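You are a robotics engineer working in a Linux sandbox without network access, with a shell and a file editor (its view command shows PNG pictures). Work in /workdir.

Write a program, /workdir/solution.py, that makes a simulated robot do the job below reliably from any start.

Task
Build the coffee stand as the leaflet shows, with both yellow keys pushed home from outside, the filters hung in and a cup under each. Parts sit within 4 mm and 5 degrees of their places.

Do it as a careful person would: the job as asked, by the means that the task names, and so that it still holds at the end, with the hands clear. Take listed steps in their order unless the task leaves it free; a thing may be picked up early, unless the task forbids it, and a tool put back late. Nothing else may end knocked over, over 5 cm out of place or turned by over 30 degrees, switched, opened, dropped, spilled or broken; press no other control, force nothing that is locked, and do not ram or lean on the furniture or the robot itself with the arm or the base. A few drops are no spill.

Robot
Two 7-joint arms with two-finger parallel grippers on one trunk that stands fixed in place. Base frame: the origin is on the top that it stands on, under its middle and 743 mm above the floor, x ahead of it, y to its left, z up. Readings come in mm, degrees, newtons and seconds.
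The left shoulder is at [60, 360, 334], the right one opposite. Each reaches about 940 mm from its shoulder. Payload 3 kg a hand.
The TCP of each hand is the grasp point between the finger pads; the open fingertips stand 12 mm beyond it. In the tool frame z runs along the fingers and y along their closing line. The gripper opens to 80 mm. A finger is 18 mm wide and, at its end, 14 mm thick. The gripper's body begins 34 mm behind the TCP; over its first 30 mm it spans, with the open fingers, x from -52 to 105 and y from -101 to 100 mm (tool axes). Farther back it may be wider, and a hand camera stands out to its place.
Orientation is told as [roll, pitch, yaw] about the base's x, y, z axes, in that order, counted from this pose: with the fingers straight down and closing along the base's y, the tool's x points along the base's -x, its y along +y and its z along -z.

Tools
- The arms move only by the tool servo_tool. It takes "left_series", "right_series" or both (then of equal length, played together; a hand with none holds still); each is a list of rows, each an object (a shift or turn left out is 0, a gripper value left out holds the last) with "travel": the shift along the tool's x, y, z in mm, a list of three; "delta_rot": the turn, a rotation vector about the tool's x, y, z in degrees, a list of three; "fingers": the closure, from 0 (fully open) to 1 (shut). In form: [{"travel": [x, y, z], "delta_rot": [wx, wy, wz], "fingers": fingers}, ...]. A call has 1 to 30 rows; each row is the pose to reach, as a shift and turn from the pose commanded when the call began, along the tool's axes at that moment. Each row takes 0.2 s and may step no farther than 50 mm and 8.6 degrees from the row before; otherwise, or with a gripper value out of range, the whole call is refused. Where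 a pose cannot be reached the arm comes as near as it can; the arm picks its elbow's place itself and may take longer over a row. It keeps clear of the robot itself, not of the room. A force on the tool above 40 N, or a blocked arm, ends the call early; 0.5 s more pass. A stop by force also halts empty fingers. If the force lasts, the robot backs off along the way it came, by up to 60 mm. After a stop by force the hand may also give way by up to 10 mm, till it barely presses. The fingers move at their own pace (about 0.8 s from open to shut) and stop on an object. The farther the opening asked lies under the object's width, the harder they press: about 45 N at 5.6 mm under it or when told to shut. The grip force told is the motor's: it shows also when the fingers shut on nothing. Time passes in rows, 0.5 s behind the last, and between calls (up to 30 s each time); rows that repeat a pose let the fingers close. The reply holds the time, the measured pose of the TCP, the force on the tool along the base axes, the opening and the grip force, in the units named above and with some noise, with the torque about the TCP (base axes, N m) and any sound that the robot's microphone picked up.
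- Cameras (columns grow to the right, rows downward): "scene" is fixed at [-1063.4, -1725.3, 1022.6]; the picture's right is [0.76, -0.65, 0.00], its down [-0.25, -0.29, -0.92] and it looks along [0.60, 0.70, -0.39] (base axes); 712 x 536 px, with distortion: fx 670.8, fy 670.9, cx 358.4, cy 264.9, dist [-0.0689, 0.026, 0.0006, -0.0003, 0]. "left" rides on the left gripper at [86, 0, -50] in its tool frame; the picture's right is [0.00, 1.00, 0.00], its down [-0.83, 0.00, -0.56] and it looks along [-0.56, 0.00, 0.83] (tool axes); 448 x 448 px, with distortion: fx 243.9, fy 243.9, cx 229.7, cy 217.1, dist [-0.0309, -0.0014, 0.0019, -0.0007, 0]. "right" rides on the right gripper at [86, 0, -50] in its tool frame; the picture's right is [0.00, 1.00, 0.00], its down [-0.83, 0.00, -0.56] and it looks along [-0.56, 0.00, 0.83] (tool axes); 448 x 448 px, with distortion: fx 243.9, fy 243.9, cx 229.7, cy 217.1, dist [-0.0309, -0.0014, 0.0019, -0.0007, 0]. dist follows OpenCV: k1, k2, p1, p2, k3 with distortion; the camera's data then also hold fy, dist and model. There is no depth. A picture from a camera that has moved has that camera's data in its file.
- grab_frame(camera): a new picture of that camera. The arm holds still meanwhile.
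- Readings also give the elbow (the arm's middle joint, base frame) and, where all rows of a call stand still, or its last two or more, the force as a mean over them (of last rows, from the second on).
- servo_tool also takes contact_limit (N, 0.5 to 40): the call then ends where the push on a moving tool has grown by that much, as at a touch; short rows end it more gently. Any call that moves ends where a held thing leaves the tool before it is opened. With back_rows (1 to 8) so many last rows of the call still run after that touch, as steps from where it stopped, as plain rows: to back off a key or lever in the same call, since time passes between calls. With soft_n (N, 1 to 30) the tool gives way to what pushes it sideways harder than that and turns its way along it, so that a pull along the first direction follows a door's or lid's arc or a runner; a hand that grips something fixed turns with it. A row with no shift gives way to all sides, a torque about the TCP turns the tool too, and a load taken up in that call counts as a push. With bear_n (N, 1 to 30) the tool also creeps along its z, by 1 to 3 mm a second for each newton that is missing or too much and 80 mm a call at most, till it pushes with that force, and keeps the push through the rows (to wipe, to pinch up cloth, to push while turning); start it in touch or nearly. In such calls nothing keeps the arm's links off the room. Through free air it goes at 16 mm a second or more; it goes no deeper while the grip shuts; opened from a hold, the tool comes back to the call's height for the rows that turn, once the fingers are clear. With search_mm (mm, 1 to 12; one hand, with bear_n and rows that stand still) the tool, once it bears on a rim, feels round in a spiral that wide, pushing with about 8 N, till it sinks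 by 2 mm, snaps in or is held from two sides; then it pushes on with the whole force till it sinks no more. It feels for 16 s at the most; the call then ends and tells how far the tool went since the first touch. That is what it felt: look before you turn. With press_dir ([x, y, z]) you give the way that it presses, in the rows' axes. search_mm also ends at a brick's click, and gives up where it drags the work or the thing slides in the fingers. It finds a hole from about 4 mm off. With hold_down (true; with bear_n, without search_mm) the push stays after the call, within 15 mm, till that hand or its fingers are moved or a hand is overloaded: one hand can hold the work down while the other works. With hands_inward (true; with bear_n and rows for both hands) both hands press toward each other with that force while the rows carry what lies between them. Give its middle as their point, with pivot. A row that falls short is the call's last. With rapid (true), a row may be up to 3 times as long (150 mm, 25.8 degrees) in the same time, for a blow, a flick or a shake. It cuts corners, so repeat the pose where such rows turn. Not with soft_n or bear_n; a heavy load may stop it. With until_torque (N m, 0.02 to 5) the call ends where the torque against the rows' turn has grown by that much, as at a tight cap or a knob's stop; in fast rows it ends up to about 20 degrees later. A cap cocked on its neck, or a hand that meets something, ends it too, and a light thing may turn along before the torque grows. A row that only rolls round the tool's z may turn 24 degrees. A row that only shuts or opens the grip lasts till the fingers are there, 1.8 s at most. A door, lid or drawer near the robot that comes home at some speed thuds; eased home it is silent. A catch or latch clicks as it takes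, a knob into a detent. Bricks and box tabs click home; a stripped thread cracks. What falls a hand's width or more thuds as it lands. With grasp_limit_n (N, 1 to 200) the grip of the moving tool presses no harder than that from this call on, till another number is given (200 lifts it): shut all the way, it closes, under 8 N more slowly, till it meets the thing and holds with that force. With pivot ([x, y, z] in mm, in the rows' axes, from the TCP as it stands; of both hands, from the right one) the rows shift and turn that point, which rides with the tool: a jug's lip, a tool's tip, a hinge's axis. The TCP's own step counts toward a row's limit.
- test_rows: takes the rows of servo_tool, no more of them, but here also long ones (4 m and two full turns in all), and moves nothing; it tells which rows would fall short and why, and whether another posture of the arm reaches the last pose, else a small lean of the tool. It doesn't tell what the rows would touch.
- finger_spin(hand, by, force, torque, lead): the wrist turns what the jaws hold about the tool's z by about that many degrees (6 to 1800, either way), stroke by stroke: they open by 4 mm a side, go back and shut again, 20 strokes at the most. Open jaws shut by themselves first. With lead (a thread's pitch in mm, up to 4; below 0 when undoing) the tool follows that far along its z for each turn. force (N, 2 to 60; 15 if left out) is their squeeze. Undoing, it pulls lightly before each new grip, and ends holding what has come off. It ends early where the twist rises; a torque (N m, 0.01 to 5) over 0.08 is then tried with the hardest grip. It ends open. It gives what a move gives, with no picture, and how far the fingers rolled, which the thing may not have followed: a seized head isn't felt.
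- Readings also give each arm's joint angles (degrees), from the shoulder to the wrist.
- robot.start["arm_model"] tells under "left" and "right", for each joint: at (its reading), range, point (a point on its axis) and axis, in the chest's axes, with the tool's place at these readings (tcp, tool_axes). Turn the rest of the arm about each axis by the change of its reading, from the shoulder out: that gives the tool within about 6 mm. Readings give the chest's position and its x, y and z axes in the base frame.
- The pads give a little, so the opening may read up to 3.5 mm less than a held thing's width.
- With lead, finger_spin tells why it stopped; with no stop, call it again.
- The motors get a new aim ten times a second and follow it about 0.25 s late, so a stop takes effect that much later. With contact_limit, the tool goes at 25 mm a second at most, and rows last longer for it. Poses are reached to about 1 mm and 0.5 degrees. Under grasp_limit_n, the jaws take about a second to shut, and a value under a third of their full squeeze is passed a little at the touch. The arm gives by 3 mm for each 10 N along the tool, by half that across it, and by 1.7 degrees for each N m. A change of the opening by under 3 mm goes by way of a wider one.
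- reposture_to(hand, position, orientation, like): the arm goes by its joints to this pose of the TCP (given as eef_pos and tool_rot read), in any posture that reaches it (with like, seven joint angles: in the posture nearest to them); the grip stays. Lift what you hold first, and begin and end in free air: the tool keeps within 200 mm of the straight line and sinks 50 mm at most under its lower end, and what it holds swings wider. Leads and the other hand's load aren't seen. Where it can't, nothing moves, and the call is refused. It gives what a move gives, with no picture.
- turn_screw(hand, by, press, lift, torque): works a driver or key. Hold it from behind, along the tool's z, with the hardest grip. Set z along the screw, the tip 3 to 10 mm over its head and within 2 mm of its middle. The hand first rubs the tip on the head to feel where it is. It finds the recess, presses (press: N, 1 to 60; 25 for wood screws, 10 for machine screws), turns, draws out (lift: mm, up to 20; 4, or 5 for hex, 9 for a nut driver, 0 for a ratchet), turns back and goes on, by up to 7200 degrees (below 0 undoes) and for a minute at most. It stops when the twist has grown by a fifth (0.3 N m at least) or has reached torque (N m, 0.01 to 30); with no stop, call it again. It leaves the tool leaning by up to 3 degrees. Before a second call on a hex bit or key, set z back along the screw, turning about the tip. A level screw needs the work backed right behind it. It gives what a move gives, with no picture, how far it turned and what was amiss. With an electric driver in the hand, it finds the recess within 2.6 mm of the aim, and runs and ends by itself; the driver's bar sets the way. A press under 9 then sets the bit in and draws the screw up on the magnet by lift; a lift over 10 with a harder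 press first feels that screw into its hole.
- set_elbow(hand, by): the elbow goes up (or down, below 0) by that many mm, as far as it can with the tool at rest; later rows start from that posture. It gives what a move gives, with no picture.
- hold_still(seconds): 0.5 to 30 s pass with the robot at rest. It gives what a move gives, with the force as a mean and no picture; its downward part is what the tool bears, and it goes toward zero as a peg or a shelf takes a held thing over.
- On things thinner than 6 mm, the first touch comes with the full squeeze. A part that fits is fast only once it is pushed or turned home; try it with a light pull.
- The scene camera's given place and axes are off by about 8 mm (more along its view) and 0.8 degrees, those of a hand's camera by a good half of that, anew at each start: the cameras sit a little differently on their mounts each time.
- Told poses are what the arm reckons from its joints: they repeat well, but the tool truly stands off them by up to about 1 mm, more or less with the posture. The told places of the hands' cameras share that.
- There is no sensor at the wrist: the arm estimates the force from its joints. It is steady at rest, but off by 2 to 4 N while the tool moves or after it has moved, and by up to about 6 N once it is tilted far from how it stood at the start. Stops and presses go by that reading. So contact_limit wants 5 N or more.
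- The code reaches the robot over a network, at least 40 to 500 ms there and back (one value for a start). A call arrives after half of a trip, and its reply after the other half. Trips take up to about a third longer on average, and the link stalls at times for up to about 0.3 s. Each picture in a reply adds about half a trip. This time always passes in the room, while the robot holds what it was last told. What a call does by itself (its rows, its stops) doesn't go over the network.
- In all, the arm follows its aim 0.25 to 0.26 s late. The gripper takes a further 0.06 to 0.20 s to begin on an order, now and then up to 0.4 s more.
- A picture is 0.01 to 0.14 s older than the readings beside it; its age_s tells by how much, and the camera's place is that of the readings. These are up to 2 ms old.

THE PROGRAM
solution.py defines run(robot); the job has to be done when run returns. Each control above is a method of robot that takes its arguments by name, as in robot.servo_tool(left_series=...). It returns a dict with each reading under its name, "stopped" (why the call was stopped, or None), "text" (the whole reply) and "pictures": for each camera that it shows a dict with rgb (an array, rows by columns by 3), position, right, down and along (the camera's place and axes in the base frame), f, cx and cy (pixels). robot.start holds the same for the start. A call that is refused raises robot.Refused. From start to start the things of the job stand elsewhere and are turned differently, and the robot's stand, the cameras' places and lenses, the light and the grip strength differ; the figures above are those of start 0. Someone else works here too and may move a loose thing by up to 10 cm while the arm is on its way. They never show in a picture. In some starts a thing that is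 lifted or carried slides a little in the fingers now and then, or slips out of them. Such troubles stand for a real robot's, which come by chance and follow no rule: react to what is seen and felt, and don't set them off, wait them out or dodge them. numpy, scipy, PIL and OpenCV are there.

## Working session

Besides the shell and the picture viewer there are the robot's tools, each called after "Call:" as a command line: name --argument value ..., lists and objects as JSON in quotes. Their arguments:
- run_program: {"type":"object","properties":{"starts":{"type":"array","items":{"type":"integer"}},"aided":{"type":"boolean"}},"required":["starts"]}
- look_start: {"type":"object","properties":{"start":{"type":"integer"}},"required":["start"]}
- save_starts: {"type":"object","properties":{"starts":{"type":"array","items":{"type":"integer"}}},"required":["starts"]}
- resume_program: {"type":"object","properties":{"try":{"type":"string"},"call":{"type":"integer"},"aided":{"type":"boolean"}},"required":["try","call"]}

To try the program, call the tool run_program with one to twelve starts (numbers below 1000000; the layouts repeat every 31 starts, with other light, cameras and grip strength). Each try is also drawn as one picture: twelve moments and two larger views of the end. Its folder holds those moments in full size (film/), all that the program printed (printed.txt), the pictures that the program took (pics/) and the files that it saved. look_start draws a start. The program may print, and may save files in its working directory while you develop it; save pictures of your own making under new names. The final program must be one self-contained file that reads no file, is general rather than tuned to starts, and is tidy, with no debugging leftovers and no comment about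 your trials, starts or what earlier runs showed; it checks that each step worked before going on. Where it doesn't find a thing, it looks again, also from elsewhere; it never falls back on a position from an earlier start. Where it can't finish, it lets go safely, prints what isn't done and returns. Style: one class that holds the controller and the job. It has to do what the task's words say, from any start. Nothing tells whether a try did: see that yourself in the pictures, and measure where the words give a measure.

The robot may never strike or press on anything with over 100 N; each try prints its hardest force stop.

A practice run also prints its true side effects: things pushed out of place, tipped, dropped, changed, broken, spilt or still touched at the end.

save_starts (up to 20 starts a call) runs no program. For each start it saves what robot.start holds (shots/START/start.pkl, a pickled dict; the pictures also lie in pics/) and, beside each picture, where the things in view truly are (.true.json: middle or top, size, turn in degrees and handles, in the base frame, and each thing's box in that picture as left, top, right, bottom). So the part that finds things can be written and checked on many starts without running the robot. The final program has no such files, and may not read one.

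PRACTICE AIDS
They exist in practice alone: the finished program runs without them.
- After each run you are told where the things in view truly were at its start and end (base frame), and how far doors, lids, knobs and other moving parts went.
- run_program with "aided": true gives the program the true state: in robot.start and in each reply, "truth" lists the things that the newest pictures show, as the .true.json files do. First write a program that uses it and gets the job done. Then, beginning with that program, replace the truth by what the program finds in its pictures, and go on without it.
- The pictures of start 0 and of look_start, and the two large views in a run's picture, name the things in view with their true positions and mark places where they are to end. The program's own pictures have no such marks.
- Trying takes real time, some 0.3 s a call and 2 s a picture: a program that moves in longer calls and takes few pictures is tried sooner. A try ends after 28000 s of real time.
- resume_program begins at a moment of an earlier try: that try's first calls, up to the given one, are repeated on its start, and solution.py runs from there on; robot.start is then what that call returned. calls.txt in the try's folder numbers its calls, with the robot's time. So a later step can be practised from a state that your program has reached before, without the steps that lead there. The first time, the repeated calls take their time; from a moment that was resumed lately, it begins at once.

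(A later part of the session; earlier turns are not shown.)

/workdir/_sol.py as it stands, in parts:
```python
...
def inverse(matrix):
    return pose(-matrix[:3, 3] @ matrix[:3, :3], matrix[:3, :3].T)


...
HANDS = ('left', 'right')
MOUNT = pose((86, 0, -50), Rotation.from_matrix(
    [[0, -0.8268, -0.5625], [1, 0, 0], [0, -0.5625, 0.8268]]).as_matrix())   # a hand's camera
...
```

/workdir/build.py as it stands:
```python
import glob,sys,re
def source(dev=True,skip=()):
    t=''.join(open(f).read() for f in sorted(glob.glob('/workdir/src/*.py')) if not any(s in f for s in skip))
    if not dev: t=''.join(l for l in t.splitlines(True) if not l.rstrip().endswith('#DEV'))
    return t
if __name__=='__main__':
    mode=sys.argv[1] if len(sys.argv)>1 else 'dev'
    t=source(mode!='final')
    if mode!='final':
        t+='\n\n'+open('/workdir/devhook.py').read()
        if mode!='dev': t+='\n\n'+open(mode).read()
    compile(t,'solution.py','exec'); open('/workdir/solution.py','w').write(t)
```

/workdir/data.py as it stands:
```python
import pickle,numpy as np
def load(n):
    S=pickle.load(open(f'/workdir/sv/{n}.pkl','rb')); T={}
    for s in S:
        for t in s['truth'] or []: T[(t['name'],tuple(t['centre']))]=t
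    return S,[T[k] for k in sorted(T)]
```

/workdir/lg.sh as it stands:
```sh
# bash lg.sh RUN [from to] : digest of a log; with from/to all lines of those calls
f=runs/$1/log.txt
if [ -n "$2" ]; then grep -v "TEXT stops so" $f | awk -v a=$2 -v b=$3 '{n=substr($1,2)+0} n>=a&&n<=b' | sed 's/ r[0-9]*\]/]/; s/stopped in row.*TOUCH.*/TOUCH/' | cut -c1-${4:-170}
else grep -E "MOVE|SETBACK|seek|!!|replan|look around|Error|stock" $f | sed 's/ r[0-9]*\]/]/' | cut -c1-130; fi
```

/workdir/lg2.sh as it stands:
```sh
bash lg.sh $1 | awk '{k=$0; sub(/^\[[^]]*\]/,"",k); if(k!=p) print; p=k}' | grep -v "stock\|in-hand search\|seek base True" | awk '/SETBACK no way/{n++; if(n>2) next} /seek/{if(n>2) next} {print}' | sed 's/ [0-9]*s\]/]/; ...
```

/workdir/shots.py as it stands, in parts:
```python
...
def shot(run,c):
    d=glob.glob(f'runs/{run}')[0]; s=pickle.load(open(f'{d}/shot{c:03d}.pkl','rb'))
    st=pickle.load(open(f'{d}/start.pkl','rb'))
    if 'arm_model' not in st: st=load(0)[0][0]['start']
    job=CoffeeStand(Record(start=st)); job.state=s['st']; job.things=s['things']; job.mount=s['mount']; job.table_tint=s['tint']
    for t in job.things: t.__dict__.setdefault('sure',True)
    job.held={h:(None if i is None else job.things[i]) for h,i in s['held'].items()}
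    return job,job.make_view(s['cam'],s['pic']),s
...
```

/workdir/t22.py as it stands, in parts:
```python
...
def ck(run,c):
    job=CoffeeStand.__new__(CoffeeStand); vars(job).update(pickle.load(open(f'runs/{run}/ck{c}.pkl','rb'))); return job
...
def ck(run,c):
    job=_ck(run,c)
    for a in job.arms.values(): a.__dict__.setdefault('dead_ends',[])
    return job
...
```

```bash
cd /workdir; bash lg2.sh 020_start36 170 | head -90
```

```text
[35] MOVE board left to rest [465.8 445.4 0. ] cost 5.0 w 38
[54] SETBACK the board slipped out of the fingers
[63] seek board True [463. 454.1 7.9] [ 0. -0. 1.] 0.64 False
[63] MOVE cup left to rest [621.5 262.9 0. ] cost 4.9 w 55.5
[91] seek cup True [613.3 263.3 28.9] [-0. -0. 1.] 0.59 False
[91] MOVE key left to rest [524.2 206.8 2.7] cost 7.1 w 20
[99] replan
[107] seek key True [474.8 49.1 11. ] [ 0. -0. 1.] 0.71 False
[107] MOVE key left to rest [501.7 191.1 0. ] cost 6.2 w 20
[126] MOVE base left to rest [316.2 -7.9 0. ] cost 0.3 w 43
[146] MOVE rack right to rest [ 307.8 -631.5 0. ] cost 6.9 w 38
[175] seek filter True [ 252.5 -421.3 18.7] [-0.3 -0.9 0.3] 0.78 False
[175] MOVE upright right to -1 True [ 317.5 -126.8 10. ] cost 0.9 w 50
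[251] SETBACK holding the upright does not go in
[374] MOVE upright left to 1 True [318.5 123.2 10. ] cost 1.7 w 50
[403] MOVE cup left to -1 True [317.8 -53.8 27. ] cost 0.4 w 55.5
[411] replan
[411] MOVE cup left to -1 True [317.8 -53.8 27. ] cost 0.6 w 55.5
[423] SETBACK holding the stand is not where it was
[452] seek cup True [469.4 297. 28.9] [0. 0. 1.] 0.52 False
[452] MOVE cup left to -1 True [317.1 -54.3 27. ] cost 0.5 w 55.5
[462] SETBACK the cup slipped out of the fingers
[471] seek cup True [545.7 193. 22.8] [-0.5 0.8 0. ] 0.56 False
[479] seek key True [508.3 187.7 11. ] [0. 0. 1.] 0.64 False
[479] MOVE cup right to -1 True [317.1 -54.3 27. ] cost 1.2 w 55.5
[495] SETBACK the cup slipped out of the fingers
[515] seek cup True [ 496.6 -200.1 37. ] [0.9 0.4 0. ] 0.71 False
[515] MOVE key right to rest [365. 297.2 0. ] cost 8.4 w 20
[527] SETBACK the key slipped out of the fingers
[540] seek key True [425.6 259.7 11. ] [-0. -0. 1.] 0.63 False
[540] MOVE cup left to 1 True [319.1 43.8 27. ] cost 2.4 w 55.5
[544] replan
[544] MOVE cup left to 1 True [319.1 43.8 27. ] cost 2.4 w 55.5
[546] replan
[553] seek cup True [542.4 195.6 20.7] [-0.5 -0.9 0. ] 0.62 False
[553] MOVE cup left to rest [574.8 265.4 7.7] cost 12.7 w 55.5
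[557] replan
[557] MOVE cup left to rest [581.4 284.3 28.5] cost 21.2 w 55.5
[562] replan
[562] MOVE cup left to rest [564.8 236.7 28.5] cost 21.1 w 55.5
[590] seek cup True [574.2 269.2 22.8] [-0.5 -0.8 0. ] 0.65 False
[590] MOVE cup left to rest [569.9 259.4 7.7] cost 6.1 w 55.5
[603] SETBACK holding the cup has slid in the fingers
[611] SETBACK holding something is in the way of the cup
[619] SETBACK holding something is in the way of the cup
[628] SETBACK holding something is in the way of the cup
[637] SETBACK holding something is in the way of the cup
[642] SETBACK a thing could not be set down where it should be
[648] seek cup True [526. 236.4 18.5] [-0.5 -0.8 0. ] 0.65 False
[648] MOVE cup left to rest [532. 208.2 7.7] cost 8.0 w 55.5
[652] replan
[652] MOVE cup left to rest [570.9 240.7 7.7] cost 9.4 w 55.5
[654] replan
[666] seek cup True [520.6 240.1 22.8] [-0.5 -0.8 0. ] 0.63 False
[666] MOVE cup left to rest [542.4 293.1 7.7] cost 8.1 w 55.5
[697] seek cup True [527.6 307.3 28.9] [-0. 0. 1.] 0.66 False
[697] MOVE cup right to 1 True [319.1 43.8 27. ] cost 1.4 w 55.5
[724] SETBACK no way to put a cup in its place
[734] seek cup True [ 497.5 -200.4 37. ] [0.9 0.4 0. ] 0.65 False
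[734] SETBACK no way to put a cup in its place
[742] seek cup True [ 498.8 -200.6 38.6] [0.9 0.4 0. ] 0.67 False
[779] MOVE cup right to rest [ 639.8 -425. 28.5] cost 21.8 w 55.5
[785] replan
[895] MOVE rack right to None True [ 368.6 -462.2 -0. ] cost 1.4 w 38
[907] SETBACK the rack slipped out of the fingers
```

```bash
cd /workdir; bash lg.sh 020_start36 175 380 150 | grep -v "look\|stand" | head -150
```

```text
[175 306s] confirm filter 0.78 552 [2.2 0.7]
[175 306s] seek filter True [ 252.5 -421.3   18.7] [-0.3 -0.9  0.3] 0.78 False
[175 306s]     truth [([251.0, -420.0, 17.0], 35.0, 72), ([523.0, -542.0, 17.0], -107.0, 72)] [([319.0, -8.0, 15.0], -90.0)] mine [([522.0, -540.9, 17
[175 306s] MOVE upright right to -1 True [ 317.5 -126.8   10. ] cost 0.9 w 50
[176 309s]   servo r  [ 273.9 -532.8  198.4] F [ 0.1 -0.7  1.7] op 73.9 
[177 311s]   repos r dq=1 [ 348.8 -440.2  154.1] F [ 0.4 -0.9  0.3] op 73.9 
[178 313s]   repos r dq=0 [ 368.8 -309.6   91.1] F [-0.1 -2.1  2.4] op 73.9 
[179 313s] confirm upright 0.93 386 [0.3 0.1]
[180 315s]   servo r  [ 341.6 -310.8   50.6] F [-0.7 -1.5  1.9] op 73.9 
[181 317s]   servo r contac=7 [ 319.2 -308.7   16.1] F [-1.2 -2.1  1.5] op 73.9 
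[182 319s]   servo r  [ 319.2 -308.7   16.2] F [-1.4 -2.1  1.6] op 49.6 
[183 320s]   servo r contac=25 [ 318.5 -308.9   26.4] F [ 0.  -2.2 -0.3] op 49.6 
[184 321s]   servo r  [ 318.9 -309.   106.1] F [-1.5  0.3  0.1] op 49.6 
[185 323s]   repos r dq=0 [ 318.5 -308.6  176.2] F [-0.9  0.3  1. ] op 49.6 
[186 324s]   repos r dq=1 [ 324.6 -273.2  175.3] F [-0.8 -0.9  2.4] op 49.6 
[187 326s]   repos r dq=0 [ 328.8 -230.5  173.8] F [-1.6 -0.6  2.8] op 49.6 
[188 328s]   repos r dq=3 [ 328.1 -178.   172.6] F [-0.3 -0.5  3.3] op 49.6 
[189 330s]   repos r dq=3 [ 317.2 -116.9  169.9] F [-1.3 -0.2  3.2] op 49.6 
[190 330s] confirm upright 0.95 321 [0.8 0.3]
[191 331s]   servo r  [ 318.1 -117.5  169.9] F [-1.1 -0.3  3.5] op 49.6 
[192 333s]   servo r  [ 318.1 -117.1  130.6] F [-0.7  0.   2.5] op 49.6 
[193 333s] confirm upright 0.93 322 [0.3 0.3]
[194 334s]   servo r  [ 318.3 -117.1  131.8] F [-0.5  0.2  2.9] op 49.6 
[195 335s]   servo r contac=10 [ 318.5 -116.1  120.3] F [-1.8  1.4  4.2] op 49.6 TOUCH
[195 335s] sink short [0 0] 20.88
[196 336s]   servo r  [ 318.1 -117.   126.2] F [-2.3 -0.3  2.2] op 49.6 
[197 337s]   servo r  [ 319.1 -115.3  126.3] F [-2.7  0.   1.7] op 49.6 
[198 338s]   servo r contac=10 [ 318.5 -113.9  120.2] F [-3.4  0.2  3.8] op 49.6 TOUCH
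[198 338s] sink short [2.2 0. ] 20.8
[199 339s]   servo r  [ 319.3 -114.9  126.3] F [-1.9  0.3  1.4] op 49.6 
[200 340s]   servo r  [ 316.6 -115.2  126.2] F [-2.3  0.4  1.2] op 49.6 
[201 341s]   servo r contac=10 [ 316.3 -115.6  120.4] F [-2.5  1.6  3.1] op 49.6 TOUCH
[201 341s] sink short [1.1 1.9] 20.98
[202 342s]   servo r  [ 316.3 -116.3  126.1] F [-2.5  0.7  1.6] op 49.6 
[203 343s]   servo r  [ 316.4 -117.9  126.3] F [-2.2  0.3  2.7] op 49.6 
[204 344s]   servo r contac=10 [ 317.  -118.1  120.3] F [-2.6 -0.4  4. ] op 49.6 TOUCH
[204 344s] sink short [-1.1  1.9] 20.86
[205 345s]   servo r  [ 316.4 -118.8  126.3] F [-1.9 -1.5  3.5] op 49.6 
[206 346s]   servo r  [ 318.7 -118.9  126.2] F [-2.5 -1.5  3.4] op 49.6 
[207 347s]   servo r contac=10 [ 319.1 -118.2  120.3] F [-2.8 -1.2  4.3] op 49.6 TOUCH
[207 347s] sink short [-2.2  0. ] 20.83
[208 348s]   servo r  [ 318.7 -119.   125.7] F [-2.4 -0.7  3.3] op 49.6 
[209 349s]   servo r  [ 320.5 -118.2  125.5] F [-2.1 -0.9  3.2] op 49.6 
[210 350s]   servo r contac=10 [ 320.7 -118.2  120.2] F [-1.9 -1.6  5. ] op 49.6 TOUCH
[210 350s] sink short [-1.1 -1.9] 20.85
[211 351s]   servo r  [ 320.6 -118.5  126.1] F [-1.5 -1.   3.4] op 49.6 
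[212 352s]   servo r  [ 320.6 -116.3  126.2] F [-1.3 -1.8  3.5] op 49.6 
[213 353s]   servo r contac=10 [ 320.  -115.8  120.3] F [-1.3 -1.6  5.4] op 49.6 TOUCH
[213 353s] sink short [ 1.1 -1.9] 20.87
[214 354s]   servo r  [ 320.1 -115.7  125.6] F [-1.1 -1.2  3.2] op 49.6 
[215 355s]   servo r  [ 316.8 -114.4  126.4] F [-1.6 -1.3  2.7] op 49.6 
[216 356s]   servo r contac=10 [ 317.2 -113.3  120.2] F [-0.4 -0.8  4.7] op 49.6 TOUCH
[216 356s] sink short [3.4 1.9] 20.77
[217 357s]   servo r  [ 316.8 -113.4  126.6] F [-1.4 -1.   3.1] op 49.6 
[218 358s]   servo r  [ 314.7 -117.5  125.9] F [-1.4 -1.7  3.2] op 49.6 
[219 359s]   servo r contac=10 [ 315.2 -116.7  120.2] F [-1.6 -1.3  4.9] op 49.6 TOUCH
[219 359s] sink short [0.  3.9] 20.82
[220 360s]   servo r  [ 314.8 -117.4  125.9] F [-2.4  0.   4.2] op 49.6 
[221 361s]   servo r  [ 315.9 -120.2  125.5] F [-1.6  0.3  5. ] op 49.6 
[222 362s]   servo r contac=10 [ 316.8 -120.   120.1] F [-1.4  0.4  7. ] op 49.6 TOUCH
[222 362s] sink short [-3.4  1.9] 20.67
[223 363s]   servo r  [ 316.7 -120.9  126. ] F [-1.6 -0.8  3.7] op 49.6 
[224 364s]   servo r  [ 320.3 -120.2  126. ] F [-2.3 -1.1  4.8] op 49.6 
[225 365s]   servo r contac=10 [ 320.5 -119.9  120. ] F [-2.   0.1  5. ] op 49.6 TOUCH
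[225 365s] sink short [-3.4 -2. ] 20.6
[226 366s]   servo r  [ 320.2 -120.3  126. ] F [-1.4 -0.3  2.8] op 49.6 
[227 367s]   servo r  [ 322.3 -116.6  126. ] F [-1.1 -1.   2.5] op 49.6 
[228 368s]   servo r contac=10 [ 322.4 -116.5  120.2] F [-1.8  0.1  4.7] op 49.6 TOUCH
[228 368s] sink short [-0.  -3.9] 20.73
[229 369s]   servo r  [ 322.1 -117.5  126.1] F [-2.  -0.1  2.9] op 49.6 
[230 370s]   servo r  [ 320.8 -113.3  125.8] F [-1.4 -0.1  2.2] op 49.6 
[231 371s]   servo r contac=10 [ 320.7 -113.3  120.3] F [-1.4 -0.1  5. ] op 49.6 TOUCH
[231 371s] sink short [ 3.4 -2. ] 20.87
[232 372s]   servo r  [ 320.7 -113.5  126.3] F [-2.4 -0.7  2.7] op 49.6 
[233 373s]   servo r  [ 318.9 -112.4  125.9] F [-2.  -0.8  2.5] op 49.6 
[234 374s]   servo r contac=10 [ 319.  -112.6  120.2] F [-1.6 -0.5  3.9] op 49.6 TOUCH
[234 374s] sink short [4.5 0. ] 20.8
[235 375s]   servo r  [ 318.7 -112.7  125.9] F [-1.9 -0.6  2.1] op 49.6 
[236 376s]   servo r  [ 314.4 -115.1  125.8] F [-1.8 -0.1  3.2] op 49.6 
[237 377s]   servo r contac=10 [ 314.8 -114.7  120.2] F [-2.5 -0.6  6.1] op 49.6 TOUCH
[237 377s] sink short [2.3 3.9] 20.8
[238 378s]   servo r  [ 314.7 -115.   126. ] F [-1.3 -0.3  4.3] op 49.6 
[239 379s]   servo r  [ 314.  -119.7  125.3] F [-1.4 -0.8  4.1] op 49.6 
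[240 380s]   servo r contac=10 [ 315.1 -118.2  120.3] F [-0.8  0.   6.4] op 49.6 TOUCH
[240 380s] sink short [-2.2  3.9] 20.9
[241 381s]   servo r  [ 314.5 -119.3  125.8] F [-0.4 -0.2  4.5] op 49.6 
[242 382s]   servo r  [ 318.6 -121.7  126.5] F [-1.2 -0.4  4.6] op 49.6 
[243 383s]   servo r contac=10 [ 319.  -121.1  119.9] F [-1.1  1.7  5.9] op 49.6 TOUCH
[243 383s] sink short [-4.5  0. ] 20.43
[244 384s]   servo r  [ 318.7 -121.7  126.2] F [-1.1  0.4  3. ] op 49.6 
[245 385s]   servo r  [ 322.3 -119.1  125.7] F [-0.9 -0.1  3.2] op 49.6 
[246 386s]   servo r contac=10 [ 322.5 -118.6  120. ] F [-1.8  0.9  5.3] op 49.6 TOUCH
[246 386s] sink short [-2.3 -3.9] 20.58
[247 387s]   servo r  [ 322.1 -119.6  126. ] F [-1.1 -0.3  3.5] op 49.6 
[248 388s]   servo r  [ 322.4 -114.9  125.8] F [-0.6 -1.1  3.7] op 49.6 
[249 389s]   servo r contac=10 [ 322.4 -115.1  120.3] F [-1.6  0.   4.8] op 49.6 TOUCH
[249 389s] sink short [ 2.3 -3.9] 20.88
[250 390s]   servo r  [ 322.5 -114.6  131. ] F [-2.5  0.6  3.7] op 49.6 
[251 391s]   servo r  [ 316.9 -117.1  170.4] F [-1.4  1.5  3.7] op 49.6 
[251 391s] SETBACK holding the upright does not go in
[252 392s]   repos r dq=4 [ 318.  -117.6  169.3] F [-1.1  2.3  4.3] op 49.6 
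[253 392s] confirm upright 0.94 325 [0.7 0.5]
[254 393s]   servo r  [ 317.7 -116.1  169. ] F [-1.1  2.5  4.4] op 49.6 
[255 394s]   servo r  [ 317.8 -117.4  131.5] F [-0.3  1.8  3.4] op 49.6 
[256 394s] confirm upright 0.93 325 [0.2 0.1]
[257 396s]   servo r  [ 317.7 -117.4  131.1] F [-0.7  1.4  3.1] op 49.6 
[258 397s]   servo r contac=10 [ 318.1 -116.5  119.8] F [-1.2  1.9  4.3] op 49.6 TOUCH
[258 397s] sink short [0 0] 20.7
[259 398s]   servo r  [ 318.1 -116.9  125.6] F [-1.4  2.   2.5] op 49.6 
[260 399s]   servo r  [ 317.7 -115.2  125.4] F [-1.2  2.   2.8] op 49.6 
[261 400s]   servo r contac=10 [ 317.5 -114.8  119.9] F [-2.5  0.1  5.1] op 49.6 TOUCH
[261 400s] sink short [2.2 0. ] 20.82
[262 401s]   servo r  [ 317.3 -115.2  125.9] F [-2.1  0.6  2.6] op 49.6 
[263 402s]   servo r  [ 316.7 -116.   125.4] F [-1.6  0.9  3. ] op 49.6 
[264 403s]   servo r contac=10 [ 316.3 -115.5  120. ] F [-1.2  0.9  4.5] op 49.6 TOUCH
[264 403s] sink short [1.1 1.9] 21.02
[265 404s]   servo r  [ 316.3 -115.8  126. ] F [-0.4  1.   2. ] op 49.6 
[266 405s]   servo r  [ 316.5 -118.1  125.8] F [-0.2  1.1  3.4] op 49.6 
[267 406s]   servo r contac=10 [ 316.5 -117.8  119.8] F [-0.7  1.2  4.9] op 49.6 TOUCH
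[267 406s] sink short [-1.1  1.9] 20.72
[268 407s]   servo r  [ 316.7 -118.   125.5] F [-0.7  0.1  3.2] op 49.6 
[269 408s]   servo r  [ 317.  -119.6  125.9] F [0.3 0.  2.9] op 49.6 
[270 409s]   servo r contac=10 [ 317.4 -118.5  119.8] F [-0.1  0.4  5.6] op 49.6 TOUCH
[270 409s] sink short [-2.2  0. ] 20.72
[271 410s]   servo r  [ 317.2 -119.1  125.6] F [-0.9  0.7  3.3] op 49.6 
[272 411s]   servo r  [ 319.6 -118.2  126.4] F [-1.5  2.   4.4] op 49.6 
[273 412s]   servo r contac=10 [ 319.9 -118.   119.7] F [-1.9  1.8  6.6] op 49.6 TOUCH
[273 412s] sink short [-1.1 -1.9] 20.63
[274 413s]   servo r  [ 319.7 -118.2  125.8] F [-2.6  0.6  4.2] op 49.6 
[275 414s]   servo r  [ 319.8 -116.   125.5] F [-1.4 -0.2  4.3] op 49.6 
[276 415s]   servo r contac=10 [ 319.5 -116.2  119.9] F [-0.8 -0.3  6.1] op 49.6 TOUCH
[276 415s] sink short [ 1.1 -1.9] 20.8
[277 416s]   servo r  [ 319.8 -115.6  125.5] F [-0.5 -0.7  3.9] op 49.6 
[278 416s]   servo r  [ 316.  -113.2  126. ] F [-0.4  0.4  3.4] op 49.6 
[279 418s]   servo r contac=10 [ 316.  -113.9  119.9] F [-0.7  0.9  5.9] op 49.6 TOUCH
[279 418s] sink short [3.4 1.9] 20.8
[280 419s]   servo r  [ 316.  -114.1  125.9] F [1.3 0.4 3.5] op 49.6 
[281 419s]   servo r  [ 314.4 -116.6  125.6] F [ 1.  -0.3  3.1] op 49.6 
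[282 421s]   servo r contac=10 [ 314.7 -116.4  119.9] F [-0.4 -0.2  5.1] op 49.6 TOUCH
[282 421s] sink short [0.  3.9] 20.82
[283 422s]   servo r  [ 314.2 -117.3  125.3] F [-1.5 -0.1  2.9] op 49.6 
[284 422s]   servo r  [ 316.2 -120.4  125.6] F [-1.5 -0.2  3.2] op 49.6 
[285 424s]   servo r contac=10 [ 316.6 -119.5  119.9] F [-1.8  0.4  4.6] op 49.6 TOUCH
[285 424s] sink short [-3.4  1.9] 20.83
[286 425s]   servo r  [ 316.5 -120.   125.2] F [-0.9  0.3  3.3] op 49.6 
[287 426s]   servo r  [ 319.7 -120.5  126.1] F [-1.   0.6  3.7] op 49.6 
[288 427s]   servo r contac=10 [ 319.8 -119.9  119.8] F [-1.1  0.7  5.4] op 49.6 TOUCH
[288 427s] sink short [-3.4 -2. ] 20.72
[289 428s]   servo r  [ 319.6 -120.4  125.7] F [-0.7  1.1  4.5] op 49.6 
[290 429s]   servo r  [ 321.9 -116.6  125.4] F [-0.4  0.9  4.1] op 49.6 
```

```bash
cd /workdir; bash lg.sh 020_start36 452 516 170; bash lg.sh 020_start36 890 1000 170 | head -60; ls runs/020_start36 | grep -v "^ck\|^shot"; cat runs/020_start36/printed.txt
```

```text
[452 646s]   look l
[452 646s] confirm cup 0.51 436 [9.5 2.7]
[452 646s] seek cup True [469.4 297.   28.9] [0. 0. 1.] 0.52 False
[452 646s]     truth [([458.0, 305.0, 29.0], -175.0, 0), ([446.0, -150.0, 29.0], 3.0, 0)] [([319.0, -8.0, 15.0], -90.0)] mine [([445.9, -148.7, 28.9], 3), ([469.4, 297.0,
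[452 646s] MOVE cup left to -1 True [317.1 -54.3  27. ] cost 0.5 w 55.5
[453 665s]   repos l dq=19 [473.  306.9 132.3] F [-0.7  0.9  0.5] op 79.8 
[454 665s]   look l
[454 665s] confirm cup 0.56 250 [3.8 0.7]
[455 666s]   servo l  [473.6 303.4  81.8] F [-2.   2.3  0.4] op 79.8 
[456 668s]   servo l contac=7 [474.7 303.5  41.3] F [-1.7  1.6 -0.4] op 79.8 
[457 670s]   servo l  [474.7 303.5  41.5] F [-1.5  1.4 -0.7] op 54.6 
[458 671s]   servo l contac=25 [475.  303.4  51.9] F [ 0.1  2.1 -2.3] op 54.6 
[459 673s]   servo l  [474.5 303.6 131.8] F [-0.7 -0.8 -1.1] op 54.6 
[462 679s]   servo l  [562.9 216.4 543.5] F [-1.9 -0.3  1. ] op 55.0 
[462 679s] SETBACK the cup slipped out of the fingers
[462 679s] CHECKPOINT 462
[463 680s]   servo l  [562.9 216.4 543.5] F [-2.1 -0.4  1. ] op 80.0 
[464 682s]   repos l dq=3 [618.1 183.2 240.4] F [-0.2  1.7  0.9] op 80.0 
[465 682s]   look l
[466 683s]   repos l dq=1 [618.3 183.1 311.5] F [-1.3  0.3 -0.8] op 80.0 
[467 685s]   repos l dq=0 [584.  317.8 215.6] F [-1.5 -2.4 -1.2] op 80.0 
[468 685s]   look l
[469 687s]   repos l dq=1 [522.4 242.7 210.7] F [ 0.2  1.6 -0.2] op 80.0 
[470 688s]   repos l dq=5 [473.3 162.5 224.5] F [ 0.1  2.4 -0.5] op 80.0 
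[471 688s]   look l
[471 688s] confirm cup 0.19 426 [21.6 26. ]
[471 688s] seek cup True [545.7 193.   22.8] [-0.5  0.8  0. ] 0.56 False
[471 688s]     truth [([542.0, 191.0, 21.0], -158.0, 88), ([446.0, -150.0, 29.0], 3.0, 0)] [([319.0, -8.0, 15.0], -90.0)] mine [([445.9, -148.7, 28.9], 3), ([545.7, 193.0
[471 688s] confirm key 0.71 138 [6.8 2.5]
[472 703s]   repos l dq=0 [494.1 115.9 213.3] F [ 0.1  3.2 -0.1] op 80.0 
[473 703s]   look l
[474 705s]   repos l dq=3 [529.4 297.1 192.3] F [-1.5 -0.6  1.1] op 80.0 
[475 705s]   look l
[476 707s]   repos l dq=1 [558.9 201.8 221.7] F [-2.7  1.9 -1.9] op 80.0 
[477 708s]   repos l dq=3 [572.8  88.3 262.3] F [-1.8  2.  -2. ] op 80.0 
[478 709s]   repos l dq=0 [572.5  88.8 192.7] F [-1.3  0.3  0.7] op 80.0 
[479 709s]   look l
[479 709s] confirm key 0.62 161 [3.7 0.4]
[479 709s] seek key True [508.3 187.7  11. ] [0. 0. 1.] 0.64 False
[479 709s]     truth [([505.0, 183.0, 11.0], 102.0, 0), ([397.0, -220.0, 11.0], -173.0, 0)] [([319.0, -8.0, 15.0], -90.0)] mine [([396.7, -219.4, 11.0], 7), ([508.3, 187.
[479 709s] MOVE cup right to -1 True [317.1 -54.3  27. ] cost 1.2 w 55.5
[480 718s]   repos l dq=0 [572.5  88.4 263.2] F [-1.9  0.7  1. ] op 80.0 
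[481 721s]   repos l dq=7 [582.3 455.1 344.4] F [-1.4 -0.5 -0.9] op 80.0 
[482 723s]   repos l dq=2 [374.3 711.1 410.2] F [ 0.1 -0.3 -2.5] op 80.0 
[483 725s]   repos l dq=1 [ 95.1 763.2 459.7] F [ 0.5  0.3 -0.5] op 80.0 
[484 726s]   servo r  [  95.1 -763.4  459.5] F [-0.7  1.8  0.6] op 79.6 
[485 729s]   repos r dq=0 [ 458.9 -588.2  294.1] F [ 0.9 -1.   0.9] op 79.6 
[486 732s]   repos r dq=0 [ 472.2 -176.6  120.3] F [ 0.3 -1.9 -0.9] op 79.6 
[487 732s]   look r
[487 732s] confirm cup 0.73 273 [0.9 0.3]
[488 734s]   servo r  [ 451.  -162.3   76.5] F [ 0.  -0.8 -0.1] op 79.6 
[489 736s]   servo r contac=7 [ 435.3 -150.4   42. ] F [-0.3 -1.   0.7] op 79.6 
[490 737s]   servo r  [ 435.3 -150.4   41.9] F [-0.6 -1.   0.6] op 54.0 
[491 738s]   servo r contac=25 [ 434.9 -150.6   52. ] F [ 0.1 -0.8  1. ] op 54.0 
[492 740s]   servo r  [ 435.2 -150.2  131.9] F [ 0.7 -1.4 -0.4] op 54.0 
[495 745s]   servo r  [ 446.7 -145.3  200.8] F [-1.3  1.2  0.8] op 54.2 
[495 745s] SETBACK the cup slipped out of the fingers
[495 745s] CHECKPOINT 495
[496 746s]   servo r  [ 446.7 -145.3  200.8] F [-1.4  1.   0.9] op 80.0 
[497 748s]   repos r dq=2 [339.  -58.2 221.6] F [-0.9 -1.3  1.7] op 80.0 
[498 748s]   look r
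[499 750s]   repos r dq=2 [384.7 -18.2 214.5] F [-1.7 -0.2  2. ] op 80.0 
[500 751s]   repos r dq=2 [430.8  18.5 196.4] F [-0.2 -0.9  2.4] op 80.0 
[501 751s]   look r
[502 752s]   repos r dq=1 [431.4  18.5 267.1] F [-0.5  0.2  0.5] op 80.0 
[503 754s]   repos r dq=5 [369.6  44.  280.6] F [-1.5  0.7 -0.1] op 80.0 
[504 756s]   repos r dq=0 [296.2  52.3 291.1] F [-0.9  0.1  0.1] op 80.0 
[505 756s]   repos r dq=1 [296.1  52.3 221.3] F [ 1.  -0.9  0.2] op 80.0 
[506 756s]   look r
[506 756s] confirm base 0.7 303 [6.2 0.5]
[506 756s] seek base True [319.3  -8.2  15. ] [0. 0. 1.] 0.7 False
[506 756s]     truth [([319.0, -8.0, 15.0], -90.0, 0)] [([319.0, -8.0, 15.0], -90.0)] mine [([319.3, -8.2, 15.0], 90)]
[506 756s] confirm cup 0.05 398 [0.1 0. ]
[507 758s]   repos r dq=1 [295.7  51.9 290.9] F [1.1 0.8 0.7] op 80.0 
[508 760s]   repos r dq=4 [480.  -80.8 246.8] F [-0.8  0.1  1.4] op 80.0 
[509 760s]   look r
[510 762s]   repos r dq=4 [ 489.2 -181.7  227.2] F [-1.9 -1.1  1.5] op 80.0 
[511 764s]   repos r dq=8 [ 477.1 -246.4  221.3] F [ 0.6 -0.9  0.7] op 80.0 
[512 764s]   look r
[513 766s]   repos r dq=0 [366.2 -90.  370.7] F [-1.5 -0.1  1.8] op 80.0 
[514 767s]   repos r dq=3 [366.7 -90.2 231. ] F [-2.2 -0.1  2.3] op 80.0 
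[515 767s]   look r
[515 767s] confirm cup 0.05 449 [0.5 1. ]
[515 767s] seek cup True [ 496.6 -200.1   37. ] [0.9 0.4 0. ] 0.71 False
[515 767s]     truth [([542.0, 191.0, 21.0], -158.0, 88), ([497.0, -200.0, 38.0], 91.0, 89)] [([319.0, -8.0, 15.0], -90.0)] mine [([545.7, 193.0, 22.8], -161), ([496.6, -
[515 767s] MOVE key right to None False [365.  297.2   0. ] cost 8.4 w 20
[516 780s]   servo r  [366.8 -90.2 230.8] F [-1.4  0.   1.6] op 39.9 
[890 1454s]   repos r dq=1 [ 551.9 -178.9  312.7] F [-1.6  0.5  1.4] op 79.8 
[891 1456s]   repos r dq=2 [ 518.5 -313.3  217.6] F [-1.9 -0.7  0.5] op 79.8 
[892 1456s]   look r
[893 1458s]   repos r dq=2 [ 481.9 -239.9  229.1] F [-0.6 -1.2  1.5] op 79.8 
[894 1460s]   repos r dq=0 [ 441.6 -178.3  242.8] F [-0.1  0.1  0.6] op 79.8 
[895 1460s]   look r
[895 1460s] confirm cup 0.66 397 [0.1 0.2]
[895 1460s] seek cup True [ 496.7 -200.1   36.7] [0.9 0.4 0.1] 0.66 False
[895 1460s]     truth [([308.0, 43.0, 56.0], 177.0, 0), ([497.0, -200.0, 38.0], 91.0, 89)] [([319.0, -8.0, 15.0], -90.0)] mine [([308.7, 43.7, 55.9], -180), ([496.7, -200
[895 1460s] MOVE rack right to None True [ 368.6 -462.2   -0. ] cost 1.4 w 38
[896 1461s]   servo r  [ 441.7 -178.5  242.6] F [-0.4 -0.1  0.6] op 59.8 
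[897 1464s]   repos r dq=10 [ 468.5 -444.7  207. ] F [-0.6  0.6  0.9] op 59.8 
[898 1466s]   repos r dq=1 [ 329.2 -671.   174.5] F [ 1.4 -0.5 -1.3] op 59.8 
[899 1466s]   look r
[899 1466s] confirm rack 0.84 299 [0.2 0. ]
[900 1468s]   servo r  [ 317.8 -651.1  131.4] F [ 0.3  0.8 -0.1] op 59.8 
[901 1470s]   servo r contac=7 [ 307.5 -631.8   96.7] F [ 0.5 -0.9  0.3] op 59.8 
[902 1471s]   servo r  [ 307.6 -631.9   96.8] F [ 0.7 -0.5  0.3] op 35.9 
[903 1473s]   servo r contac=25 [ 308.  -632.3  106.7] F [ 1.1 -0.3 -2.2] op 35.9 
[904 1474s]   servo r  [ 306.5 -631.5  186.7] F [-0.8 -1.4 -3.7] op 35.9 
[907 1479s]   servo r  [ 368.8 -461.7  186.9] F [ 0.5 -0.3  0.3] op 35.9 
[907 1479s] SETBACK the rack slipped out of the fingers
[907 1479s] CHECKPOINT 907
[908 1480s]   servo r  [ 368.8 -461.7  186.9] F [ 0.6 -0.1  0.2] op 80.0 
[909 1482s]   repos r dq=3 [ 387.1 -460.9  192.2] F [-1.3 -1.4  1.3] op 80.0 
[910 1484s]   repos r dq=2 [ 412.1 -458.8  201.3] F [-0.1 -1.5  0.3] op 80.0 
[911 1486s]   repos r dq=4 [ 444.1 -452.9  214.2] F [-2.1 -0.7  2.1] op 80.0 
[912 1488s]   repos r dq=5 [ 482.2 -440.1  231. ] F [-2.5  0.3  0.6] op 80.0 
[913 1488s]   look r
[914 1490s]   repos r dq=4 [ 389.8 -574.4  231.3] F [ 0.2 -0.3  0.5] op 80.0 
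[915 1490s]   look r
[916 1492s]   repos r dq=1 [ 398.3 -485.   242. ] F [-1.   0.5  0.4] op 80.0 
[917 1494s]   repos r dq=1 [ 391.4 -415.1  258.3] F [-1.2 -0.6  2.2] op 80.0 
[918 1494s]   look r
[918 1494s] confirm rack 0.21 582 [23.5  2.5]
[919 1496s]   repos r dq=0 [ 382.4 -399.6  387.1] F [-2.2 -1.4  2.8] op 80.0 
[920 1496s]   look r
[921 1498s]   repos r dq=2 [ 242.1 -618.7  328.2] F [-1.1 -1.   1.4] op 80.0 
[922 1498s]   look r
[923 1501s]   repos r dq=0 [ 524.5 -589.1  328.4] F [-1.  -0.2  1. ] op 80.0 
[924 1501s]   look r
[924 1501s] confirm rack 0.22 971 [21.9  2.4]
[924 1501s] seek rack False [ 368.8 -461.6   50.1] [0. 0. 1.] 0.22 False
[924 1501s]     truth [([330.0, -515.0, 63.0], -88.0, 73)] [([319.0, -8.0, 15.0], -90.0)] mine [([368.8, -461.6, 50.1], 0)]
[924 1501s] confirm filter 0.69 719 [14.2  1.1]
[925 1504s]   repos r dq=1 [ 448.5 -503.3  262.5] F [-1.5 -0.3  2.1] op 80.0 
[926 1506s]   repos r dq=4 [ 343.6 -439.3  208. ] F [-1.5 -1.   3.1] op 80.0 
[927 1506s]   look r
[928 1508s]   repos r dq=2 [ 325.9 -372.2  209.1] F [-1.8 -0.2  3.2] op 80.0 
[929 1510s]   repos r dq=1 [ 293.7 -318.3  207.3] F [ 0.1 -1.2  4.2] op 80.0 
[930 1510s]   look r
[931 1512s]   repos r dq=1 [ 217.8 -500.4  207.8] F [-0.2 -0.9  1. ] op 80.0 
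[932 1512s]   look r
[932 1512s] confirm filter 0.71 632 [0.6 1.3]
[932 1512s] seek filter True [ 251.3 -406.9   18.4] [-0.3 -0.9  0.3] 0.71 False
[932 1512s]     truth [([250.0, -407.0, 17.0], 36.0, 72), ([523.0, -542.0, 17.0], -107.0, 72)] [([319.0, -8.0, 15.0], -90.0)] mine [([522.0, -540.9, 17.9], -107), ([251.3
[932 1512s] confirm filter 0.47 108 [ 6.4 21.9]
[933 1515s]   repos r dq=6 [ 467.4 -562.2  224.3] F [ 0.1  0.2 -0.2] op 80.0 
[934 1515s]   look r
[935 1517s]   repos r dq=2 [ 509.7 -608.5  217.1] F [-0.8 -0.7  0.6] op 80.0 
calls.txt
film
film.png
log.txt
pics
printed.txt
solution.py
start.pkl
Giving up: no way to put a cup in its place
Not done: 1 x cup, 1 x board, 2 x key, 2 x filter
```

```bash
cd /workdir; bash lg.sh 020_start36 0 146 210 | grep -v "servo\|repos" | head -70; cat t22.py; cat t5.py; cat shots.py
```

```text
[0 0s] CHECKPOINT 0
[4 6s]   look l
[7 10s]   look l
[10 13s]   look l
[12 16s]   look l
[18 27s]   look r
[20 29s]   look r
[23 33s]   look r
[25 34s]   look r
[28 38s]   look r
[31 41s]   look r
[33 44s]   look r
[35 46s]   look r
[35 46s] stock [('base', array([232., -92.,  15.]), 0.75), ('board', array([338., 156.,   7.]), 0.85), ('rack', array([ 369., -460.,   50.]), 0.9), ('leaflet', array([637., -69., 131.]), 0.72), ('cup', array([ 
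[35 46s] MOVE board left to None False [465.8 445.4   0. ] cost 5.0 w 38
[40 83s]   look l
[40 83s] confirm board 0.43 333 [4.4 0. ]
[48 95s]   look l
[48 95s] confirm board 0.7 203 [1.1 2.1]
[54 104s] SETBACK the board slipped out of the fingers
[54 104s] CHECKPOINT 54
[57 106s]   look l
[59 108s]   look l
[63 114s]   look l
[63 114s] confirm board 0.64 691 [8.6 0.2]
[63 114s] seek board True [463.  454.1   7.9] [ 0. -0.  1.] 0.64 False
[63 114s]     truth [([466.0, 450.0, 7.0], 171.0, 0)] [([234.0, -93.0, 15.0], -102.0)] mine [([463.0, 454.1, 7.9], -9)]
[63 114s] MOVE cup left to None False [621.5 262.9   0. ] cost 4.9 w 55.5
[66 122s]   look l
[66 122s] confirm cup 0.76 264 [5.1 0.2]
[75 136s]   look l
[75 136s] confirm cup 0.56 283 [11.8  3.1]
[75 136s] !! in-hand search 0.56 [11.8  3.1]
[78 142s] down short 0.68
[82 146s]   look l
[82 146s] confirm cup 0.63 266 [13.4  0.3]
[82 146s] set cup False [13.4  0.3]
[82 146s]     truth [([611.0, 265.0, 29.0], -142.0, 0), ([446.0, -150.0, 29.0], 3.0, 0)] [([234.0, -93.0, 15.0], -102.0)] mine [([445.9, -148.7, 28.9], 3), ([615.4, 269.7, 28.9], -141)]
[82 146s] CHECKPOINT 82
[84 148s]   look l
[87 151s]   look l
[91 157s]   look l
[91 157s] confirm cup 0.57 435 [7.3 6.7]
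[91 157s] seek cup True [613.3 263.3  28.9] [-0. -0.  1.] 0.59 False
[91 157s]     truth [([611.0, 265.0, 29.0], -142.0, 0), ([446.0, -150.0, 29.0], 3.0, 0)] [([234.0, -93.0, 15.0], -102.0)] mine [([445.9, -148.7, 28.9], 3), ([613.3, 263.3, 28.9], -148)]
[91 157s] MOVE key left to None False [524.2 206.8   2.7] cost 7.1 w 20
[99 188s]   look l
[99 188s] confirm key 0.5 83 [3.4 0.7]
[99 188s] replan
[99 188s] CHECKPOINT 99
[102 191s]   look l
[105 194s]   look l
[107 196s]   look l
[107 196s] confirm key 0.45 187 [4.9 1.8]
[107 196s] seek key True [474.8  49.1  11. ] [ 0. -0.  1.] 0.71 False
[107 196s]     truth [([473.0, 44.0, 11.0], 99.0, 0), ([397.0, -220.0, 11.0], -173.0, 0)] [([234.0, -93.0, 15.0], -102.0)] mine [([396.7, -219.4, 11.0], 7), ([474.8, 49.1, 11.0], -81)]
[107 196s] MOVE key left to None False [501.7 191.1   0. ] cost 6.2 w 20
[112 208s]   look l
[112 208s] confirm key 0.87 113 [6.4 0.1]
[119 218s]   look l
[119 218s] confirm key 0.52 87 [1.1 0.2]
[119 218s] !! in-hand search 0.62 [1.5 5.4]
[122 224s] down short 1.27
[126 228s]   look l
[126 228s] confirm key 0.85 111 [3.  0.3]
[126 228s] set key True [3.  0.3]
[126 228s]     truth [([507.0, 184.0, 11.0], 104.0, 0), ([397.0, -220.0, 11.0], -173.0, 0)] [([234.0, -93.0, 15.0], -102.0)] mine [([396.7, -219.4, 11.0], 7), ([502.1, 187.0, 11.0], -75)]
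[126 228s] CHECKPOINT 126
[126 228s] MOVE base left to None False [316.2  -7.9   0. ] cost 0.3 w 43
[129 233s]   look l
from shots import *
import __main__
class U(pickle.Unpickler):
    def find_class(s,m,n): return super().find_class(m,n)
def ck(run,c):
    job=CoffeeStand.__new__(CoffeeStand); vars(job).update(pickle.load(open(f'runs/{run}/ck{c}.pkl','rb'))); return job
if __name__=='__main__':
    job=ck('015_start12',480)
    for t in job.things: t.sure=True
    k=[t for t in job.all('key') if not t.seat][0]; k.pose=shift(342.1,153.8,0)@turn('z',-88)@shift(-7)
    m=job.part_move('key'); print(m.hand,np.degrees(m.taking()),np.degrees(m.setting)); print(np.degrees(job.arms['left'].limits))
    job.held['left']=k;k.in_hand=inverse(m.grasp.pose)
    w=job.route('left',m.taking(),m.setting,16,25)
    for q in w: print(np.degrees(q),job.forward('left',q)[0][0,:3,3],job.arm_room('left',q[None],job.besides(k)))
_ck=ck
def ck(run,c):
    job=_ck(run,c)
    for a in job.arms.values(): a.__dict__.setdefault('dead_ends',[])
    return job
def ck(run,c):
    cs=sorted(int(f.split('ck')[-1][:-4]) for f in glob.glob(f'runs/{run}/ck*.pkl')); c=max([x for x in cs if x<=c] or cs[:1])
    job=_ck(run,c)
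    for a in job.arms.values(): a.__dict__.setdefault('dead_ends',[])
    return job
from dev import *
ns=[int(a) for a in sys.argv[1:]] or range(31)
for n in ns:
    job,V,T=mk(n); job.chatty=len(ns)==1; t0=time.time(); job.calibrate(V)
    for kind in LOOKS:
        job.things += job.detect(kind, V, job.missing(kind)) if job.missing(kind) else []
    print(n,'%.0fs'%(time.time()-t0),compare(job,T),'keys',[round(float(k.match),2) for k in job.all('key')],flush=True)
if len(ns)==1: mont([overlay(job,V[i],job.things,1.4) for i in (0,1,3,5,6,7)],'v/a.png',3)
"""python3 shots.py RUN call.. [-o] : montage of shots, -o overlays the model"""
from dev import *
import glob
def shot(run,c):
    d=glob.glob(f'runs/{run}')[0]; s=pickle.load(open(f'{d}/shot{c:03d}.pkl','rb'))
    st=pickle.load(open(f'{d}/start.pkl','rb'))
    if 'arm_model' not in st: st=load(0)[0][0]['start']
    job=CoffeeStand(Record(start=st)); job.state=s['st']; job.things=s['things']; job.mount=s['mount']; job.table_tint=s['tint']
    for t in job.things: t.__dict__.setdefault('sure',True)
    job.held={h:(None if i is None else job.things[i]) for h,i in s['held'].items()}
    return job,job.make_view(s['cam'],s['pic']),s
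if __name__=='__main__':
    ims=[]; run=sys.argv[1]; ov='-o' in sys.argv; sc=1.4 if '-b' not in sys.argv else 2
    for a in sys.argv[2:]:
        if a[0]=='-': continue
        if not a.isdigit(): run=a; continue
        job,v,s=shot(run,int(a)); im=overlay(job,v,job.things if ov else [],sc); cv2.putText(im,a,(5,20),0,0.7,(0,255,255),2); ims.append(im)
    n=3 if len(ims)>4 or len(ims)==3 else 2
    if len(ims)==1: n=1
    while len(ims)%n: ims.append(ims[0]*0)
    cv2.imwrite('v/m.png',np.vstack([np.hstack(ims[i:i+n]) for i in range(0,len(ims),n)]))
```

```bash
cd /workdir; cat dev.py; cat > t40.py <<'E'
"""t40.py RUN.. : mounts as calibrated, and survey errors against the truth"""
from t22 import *
def survey(run):
    cs=sorted(int(f.split('shot')[-1][:-4]) for f in glob.glob(f'runs/{run}/shot*.pkl'))[:12]
    V=[];T={}
    for c in cs:
        job,v,s=shot(run,c); V.append(v)
        for t in s['truth'] or []: T[t['name']]=t
    job.things=job.things[:2]; job.mount={h:MOUNT for h in HANDS}; job.table_tint={}
    return job,V,T
def mstr(m):
    d=inverse(MOUNT)@m; return '%s %s'%(d[:3,3].round(1),Rotation.from_matrix(d[:3,:3]).as_rotvec(degrees=True).round(2))
if __name__=='__main__':
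  np.set_printoptions(precision=2,suppress=True)
  for run in sys.argv[1:]:
    job=ck(run,100); print(run,[mstr(job.mount[h]) for h in HANDS])
E
python3 t40.py $(ls runs | grep "^020\|^019\|^018")
```

```text
import build,pickle,time,sys
open('/workdir/_sol.py','w').write(build.source())
import _sol
from _sol import *
from data import load
from mont import mont
np.set_printoptions(precision=2,suppress=True,linewidth=200)
KIND={'cloth filter':'filter','coffee stand base':'base','enamel cup':'cup','filter board':'board','filter drying rack':'rack','leaflet':'leaflet','painted upright':'upright','tenon key':'key'}
def mk(n,extra=()):
    S,T=load(n); job=CoffeeStand(Record(start=S[0]['start'])); V=[]
    for s in list(S)+list(extra):
        job.state=s['st']; V.append(job.make_view(s['cam'],s['pic']))
    return job,V,T
def true_thing(t):
    k=KIND[t['name']]; P=pose([*t['centre'][:2],0])@turn('z',t['yaw'])
    if k=='rack': P=P@turn('z',90)
    if k=='key': P=P@turn('z',180)@shift(-7)
    if k=='cup': P=P@shift(-11.5)
    if k=='upright': P=P@shift(-114,0,7)
    if k=='leaflet': P=P@turn('z',90)@shift(-78)
    return part(k,P)
def overlay(job,view,things,scale=2,crop=None,gain=None,flip=True):
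    im=view.rgb[...,::-1].astype(float); im=np.clip(im*(gain or 110/np.median(im)),0,255).astype(np.uint8)
    x0=y0=0
    if crop is not None:
        c=job.project(view,np.array([crop[0]],float))[0]; r=crop[1]; x0,y0=int(c[0]-r),int(c[1]-r)
        im=cv2.warpAffine(im,np.float32([[1,0,-x0],[0,1,-y0]]),(2*r,2*r))
    im=cv2.resize(im,None,fx=scale,fy=scale,interpolation=cv2.INTER_CUBIC)
    for t in things:
        if t.kind not in LOOKS: continue
        p,d=job.visible_edges(t,view,[o for o in job.things if o is not t])
        if len(p):
            for u in (job.project(view,carry(t.pose,p))-[x0,y0]+.5)*scale-.5:
                cv2.circle(im,(int(u[0]*16),int(u[1]*16)),14,(255,0,255) if t.kind!='upright' else (255,255,0),-1,cv2.LINE_AA,4)
    return np.ascontiguousarray(im[::-1,::-1]) if flip else im
def calib(job,V,T):
    for h in HANDS: job.find_pads(h,[v for v in V if v.hand==h][:6])
    th=[true_thing(t) for t in T]; job.things+=[t for t in th if t.kind not in('filter','upright')]
    bb=[t for t in th if t.kind in('base','board')]
    job.fit(bb,V,reaches=(6,5,4,3,2,2,2),calibrate=True); return th,bb
def dm(job,h):
    D=inverse(MOUNT)@job.mount[h]; return np.r_[D[:3,3],np.degrees(Rotation.from_matrix(D[:3,:3]).as_rotvec())]
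def true_c(t):
    return np.array(t['centre'])
def my_c(job,t):
    c={'filter':(32,0,-35),'leaflet':(96,0,133),'cup':(11.5,0,29)}.get(t.kind)
    return job.middle(t) if c is None else carry(t.pose,c)
def compare(job,T,full=False):
    out=[]
    for t in T:
        k=KIND[t['name']]; c=[x for x in job.things if x.kind==k]
        if not c: out.append(k+':MISSING'); continue
        b=min(c,key=lambda x:np.linalg.norm(my_c(job,x)-t['centre'])); e=np.linalg.norm(my_c(job,b)-t['centre'])
        dy=heading(b.pose)-t['yaw']+{'key':180,'rack':90,'leaflet':-90}.get(k,0); m=180 if k in('base','board','rack') else 360
        dy=(dy+m/2)%m-m/2
        if k=='upright': dy=0 if abs(heading(b.pose))<70 else 180
        if k=='filter': dy=np.degrees(np.arccos(b.pose[2,2]))-t['tilt']
        bad=e>5 or abs(dy)>5
        if bad or full: out.append('%s%s %.1f/%.0f/%.2f'%('!!' if bad else '',k[:2],e,dy,b.match))
    return ' '.join(out)
def world(n):
    job,V,T=mk(n); th,job.mount,job.table_tint=pickle.load(open(f'sv/w{n}.pkl','rb'))
    job.things=[t for t in th if t.kind!='filter']+pickle.load(open('sv/filters.pkl','rb'))[n]
    job.things=[part(t.kind,t.pose) for t in job.things]+[part('beyond',np.eye(4))]
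    for u in job.all('upright'):
        if abs(heading(u.pose))>90: u.pose=u.pose@shift(228)@turn('z',180)
        t=min([t for t in T if KIND[t['name']]=='upright'],key=lambda t:np.linalg.norm(job.middle(u)-t['centre'])); u.pose=moved(u.pose,t['centre']-job.middle(u))
    return job,V,T
def desc(p):
    if p is None: return 'NONE'
    a=p.thing.pose@p.grasp.pose; b=p.goal.pose@p.grasp.pose
    return '%s%.1f x%d t%d/%d'%(p.hand[0],p.cost,p.grasp.pose[0,3],np.degrees(np.arccos(min(1,-a[2,2]))),np.degrees(np.arccos(min(1,-b[2,2]))))Traceback (most recent call last):
  File "/workdir/t40.py", line 16, in <module>
    job=ck(run,100); print(run,[mstr(job.mount[h]) for h in HANDS])
  File "/workdir/t22.py", line 21, in ck
    cs=sorted(int(f.split('ck')[-1][:-4]) for f in glob.glob(f'runs/{run}/ck*.pkl')); c=max([x for x in cs if x<=c] or cs[:1])
                                                                                        ~~~^^^^^^^^^^^^^^^^^^^^^^^^^^^^^^^^^^^
ValueError: max() iterable argument is empty
```

```bash
cd /workdir; python3 shots.py 020_start36 4 7 10 12 40 75 -o
```

```text
(no output)
```

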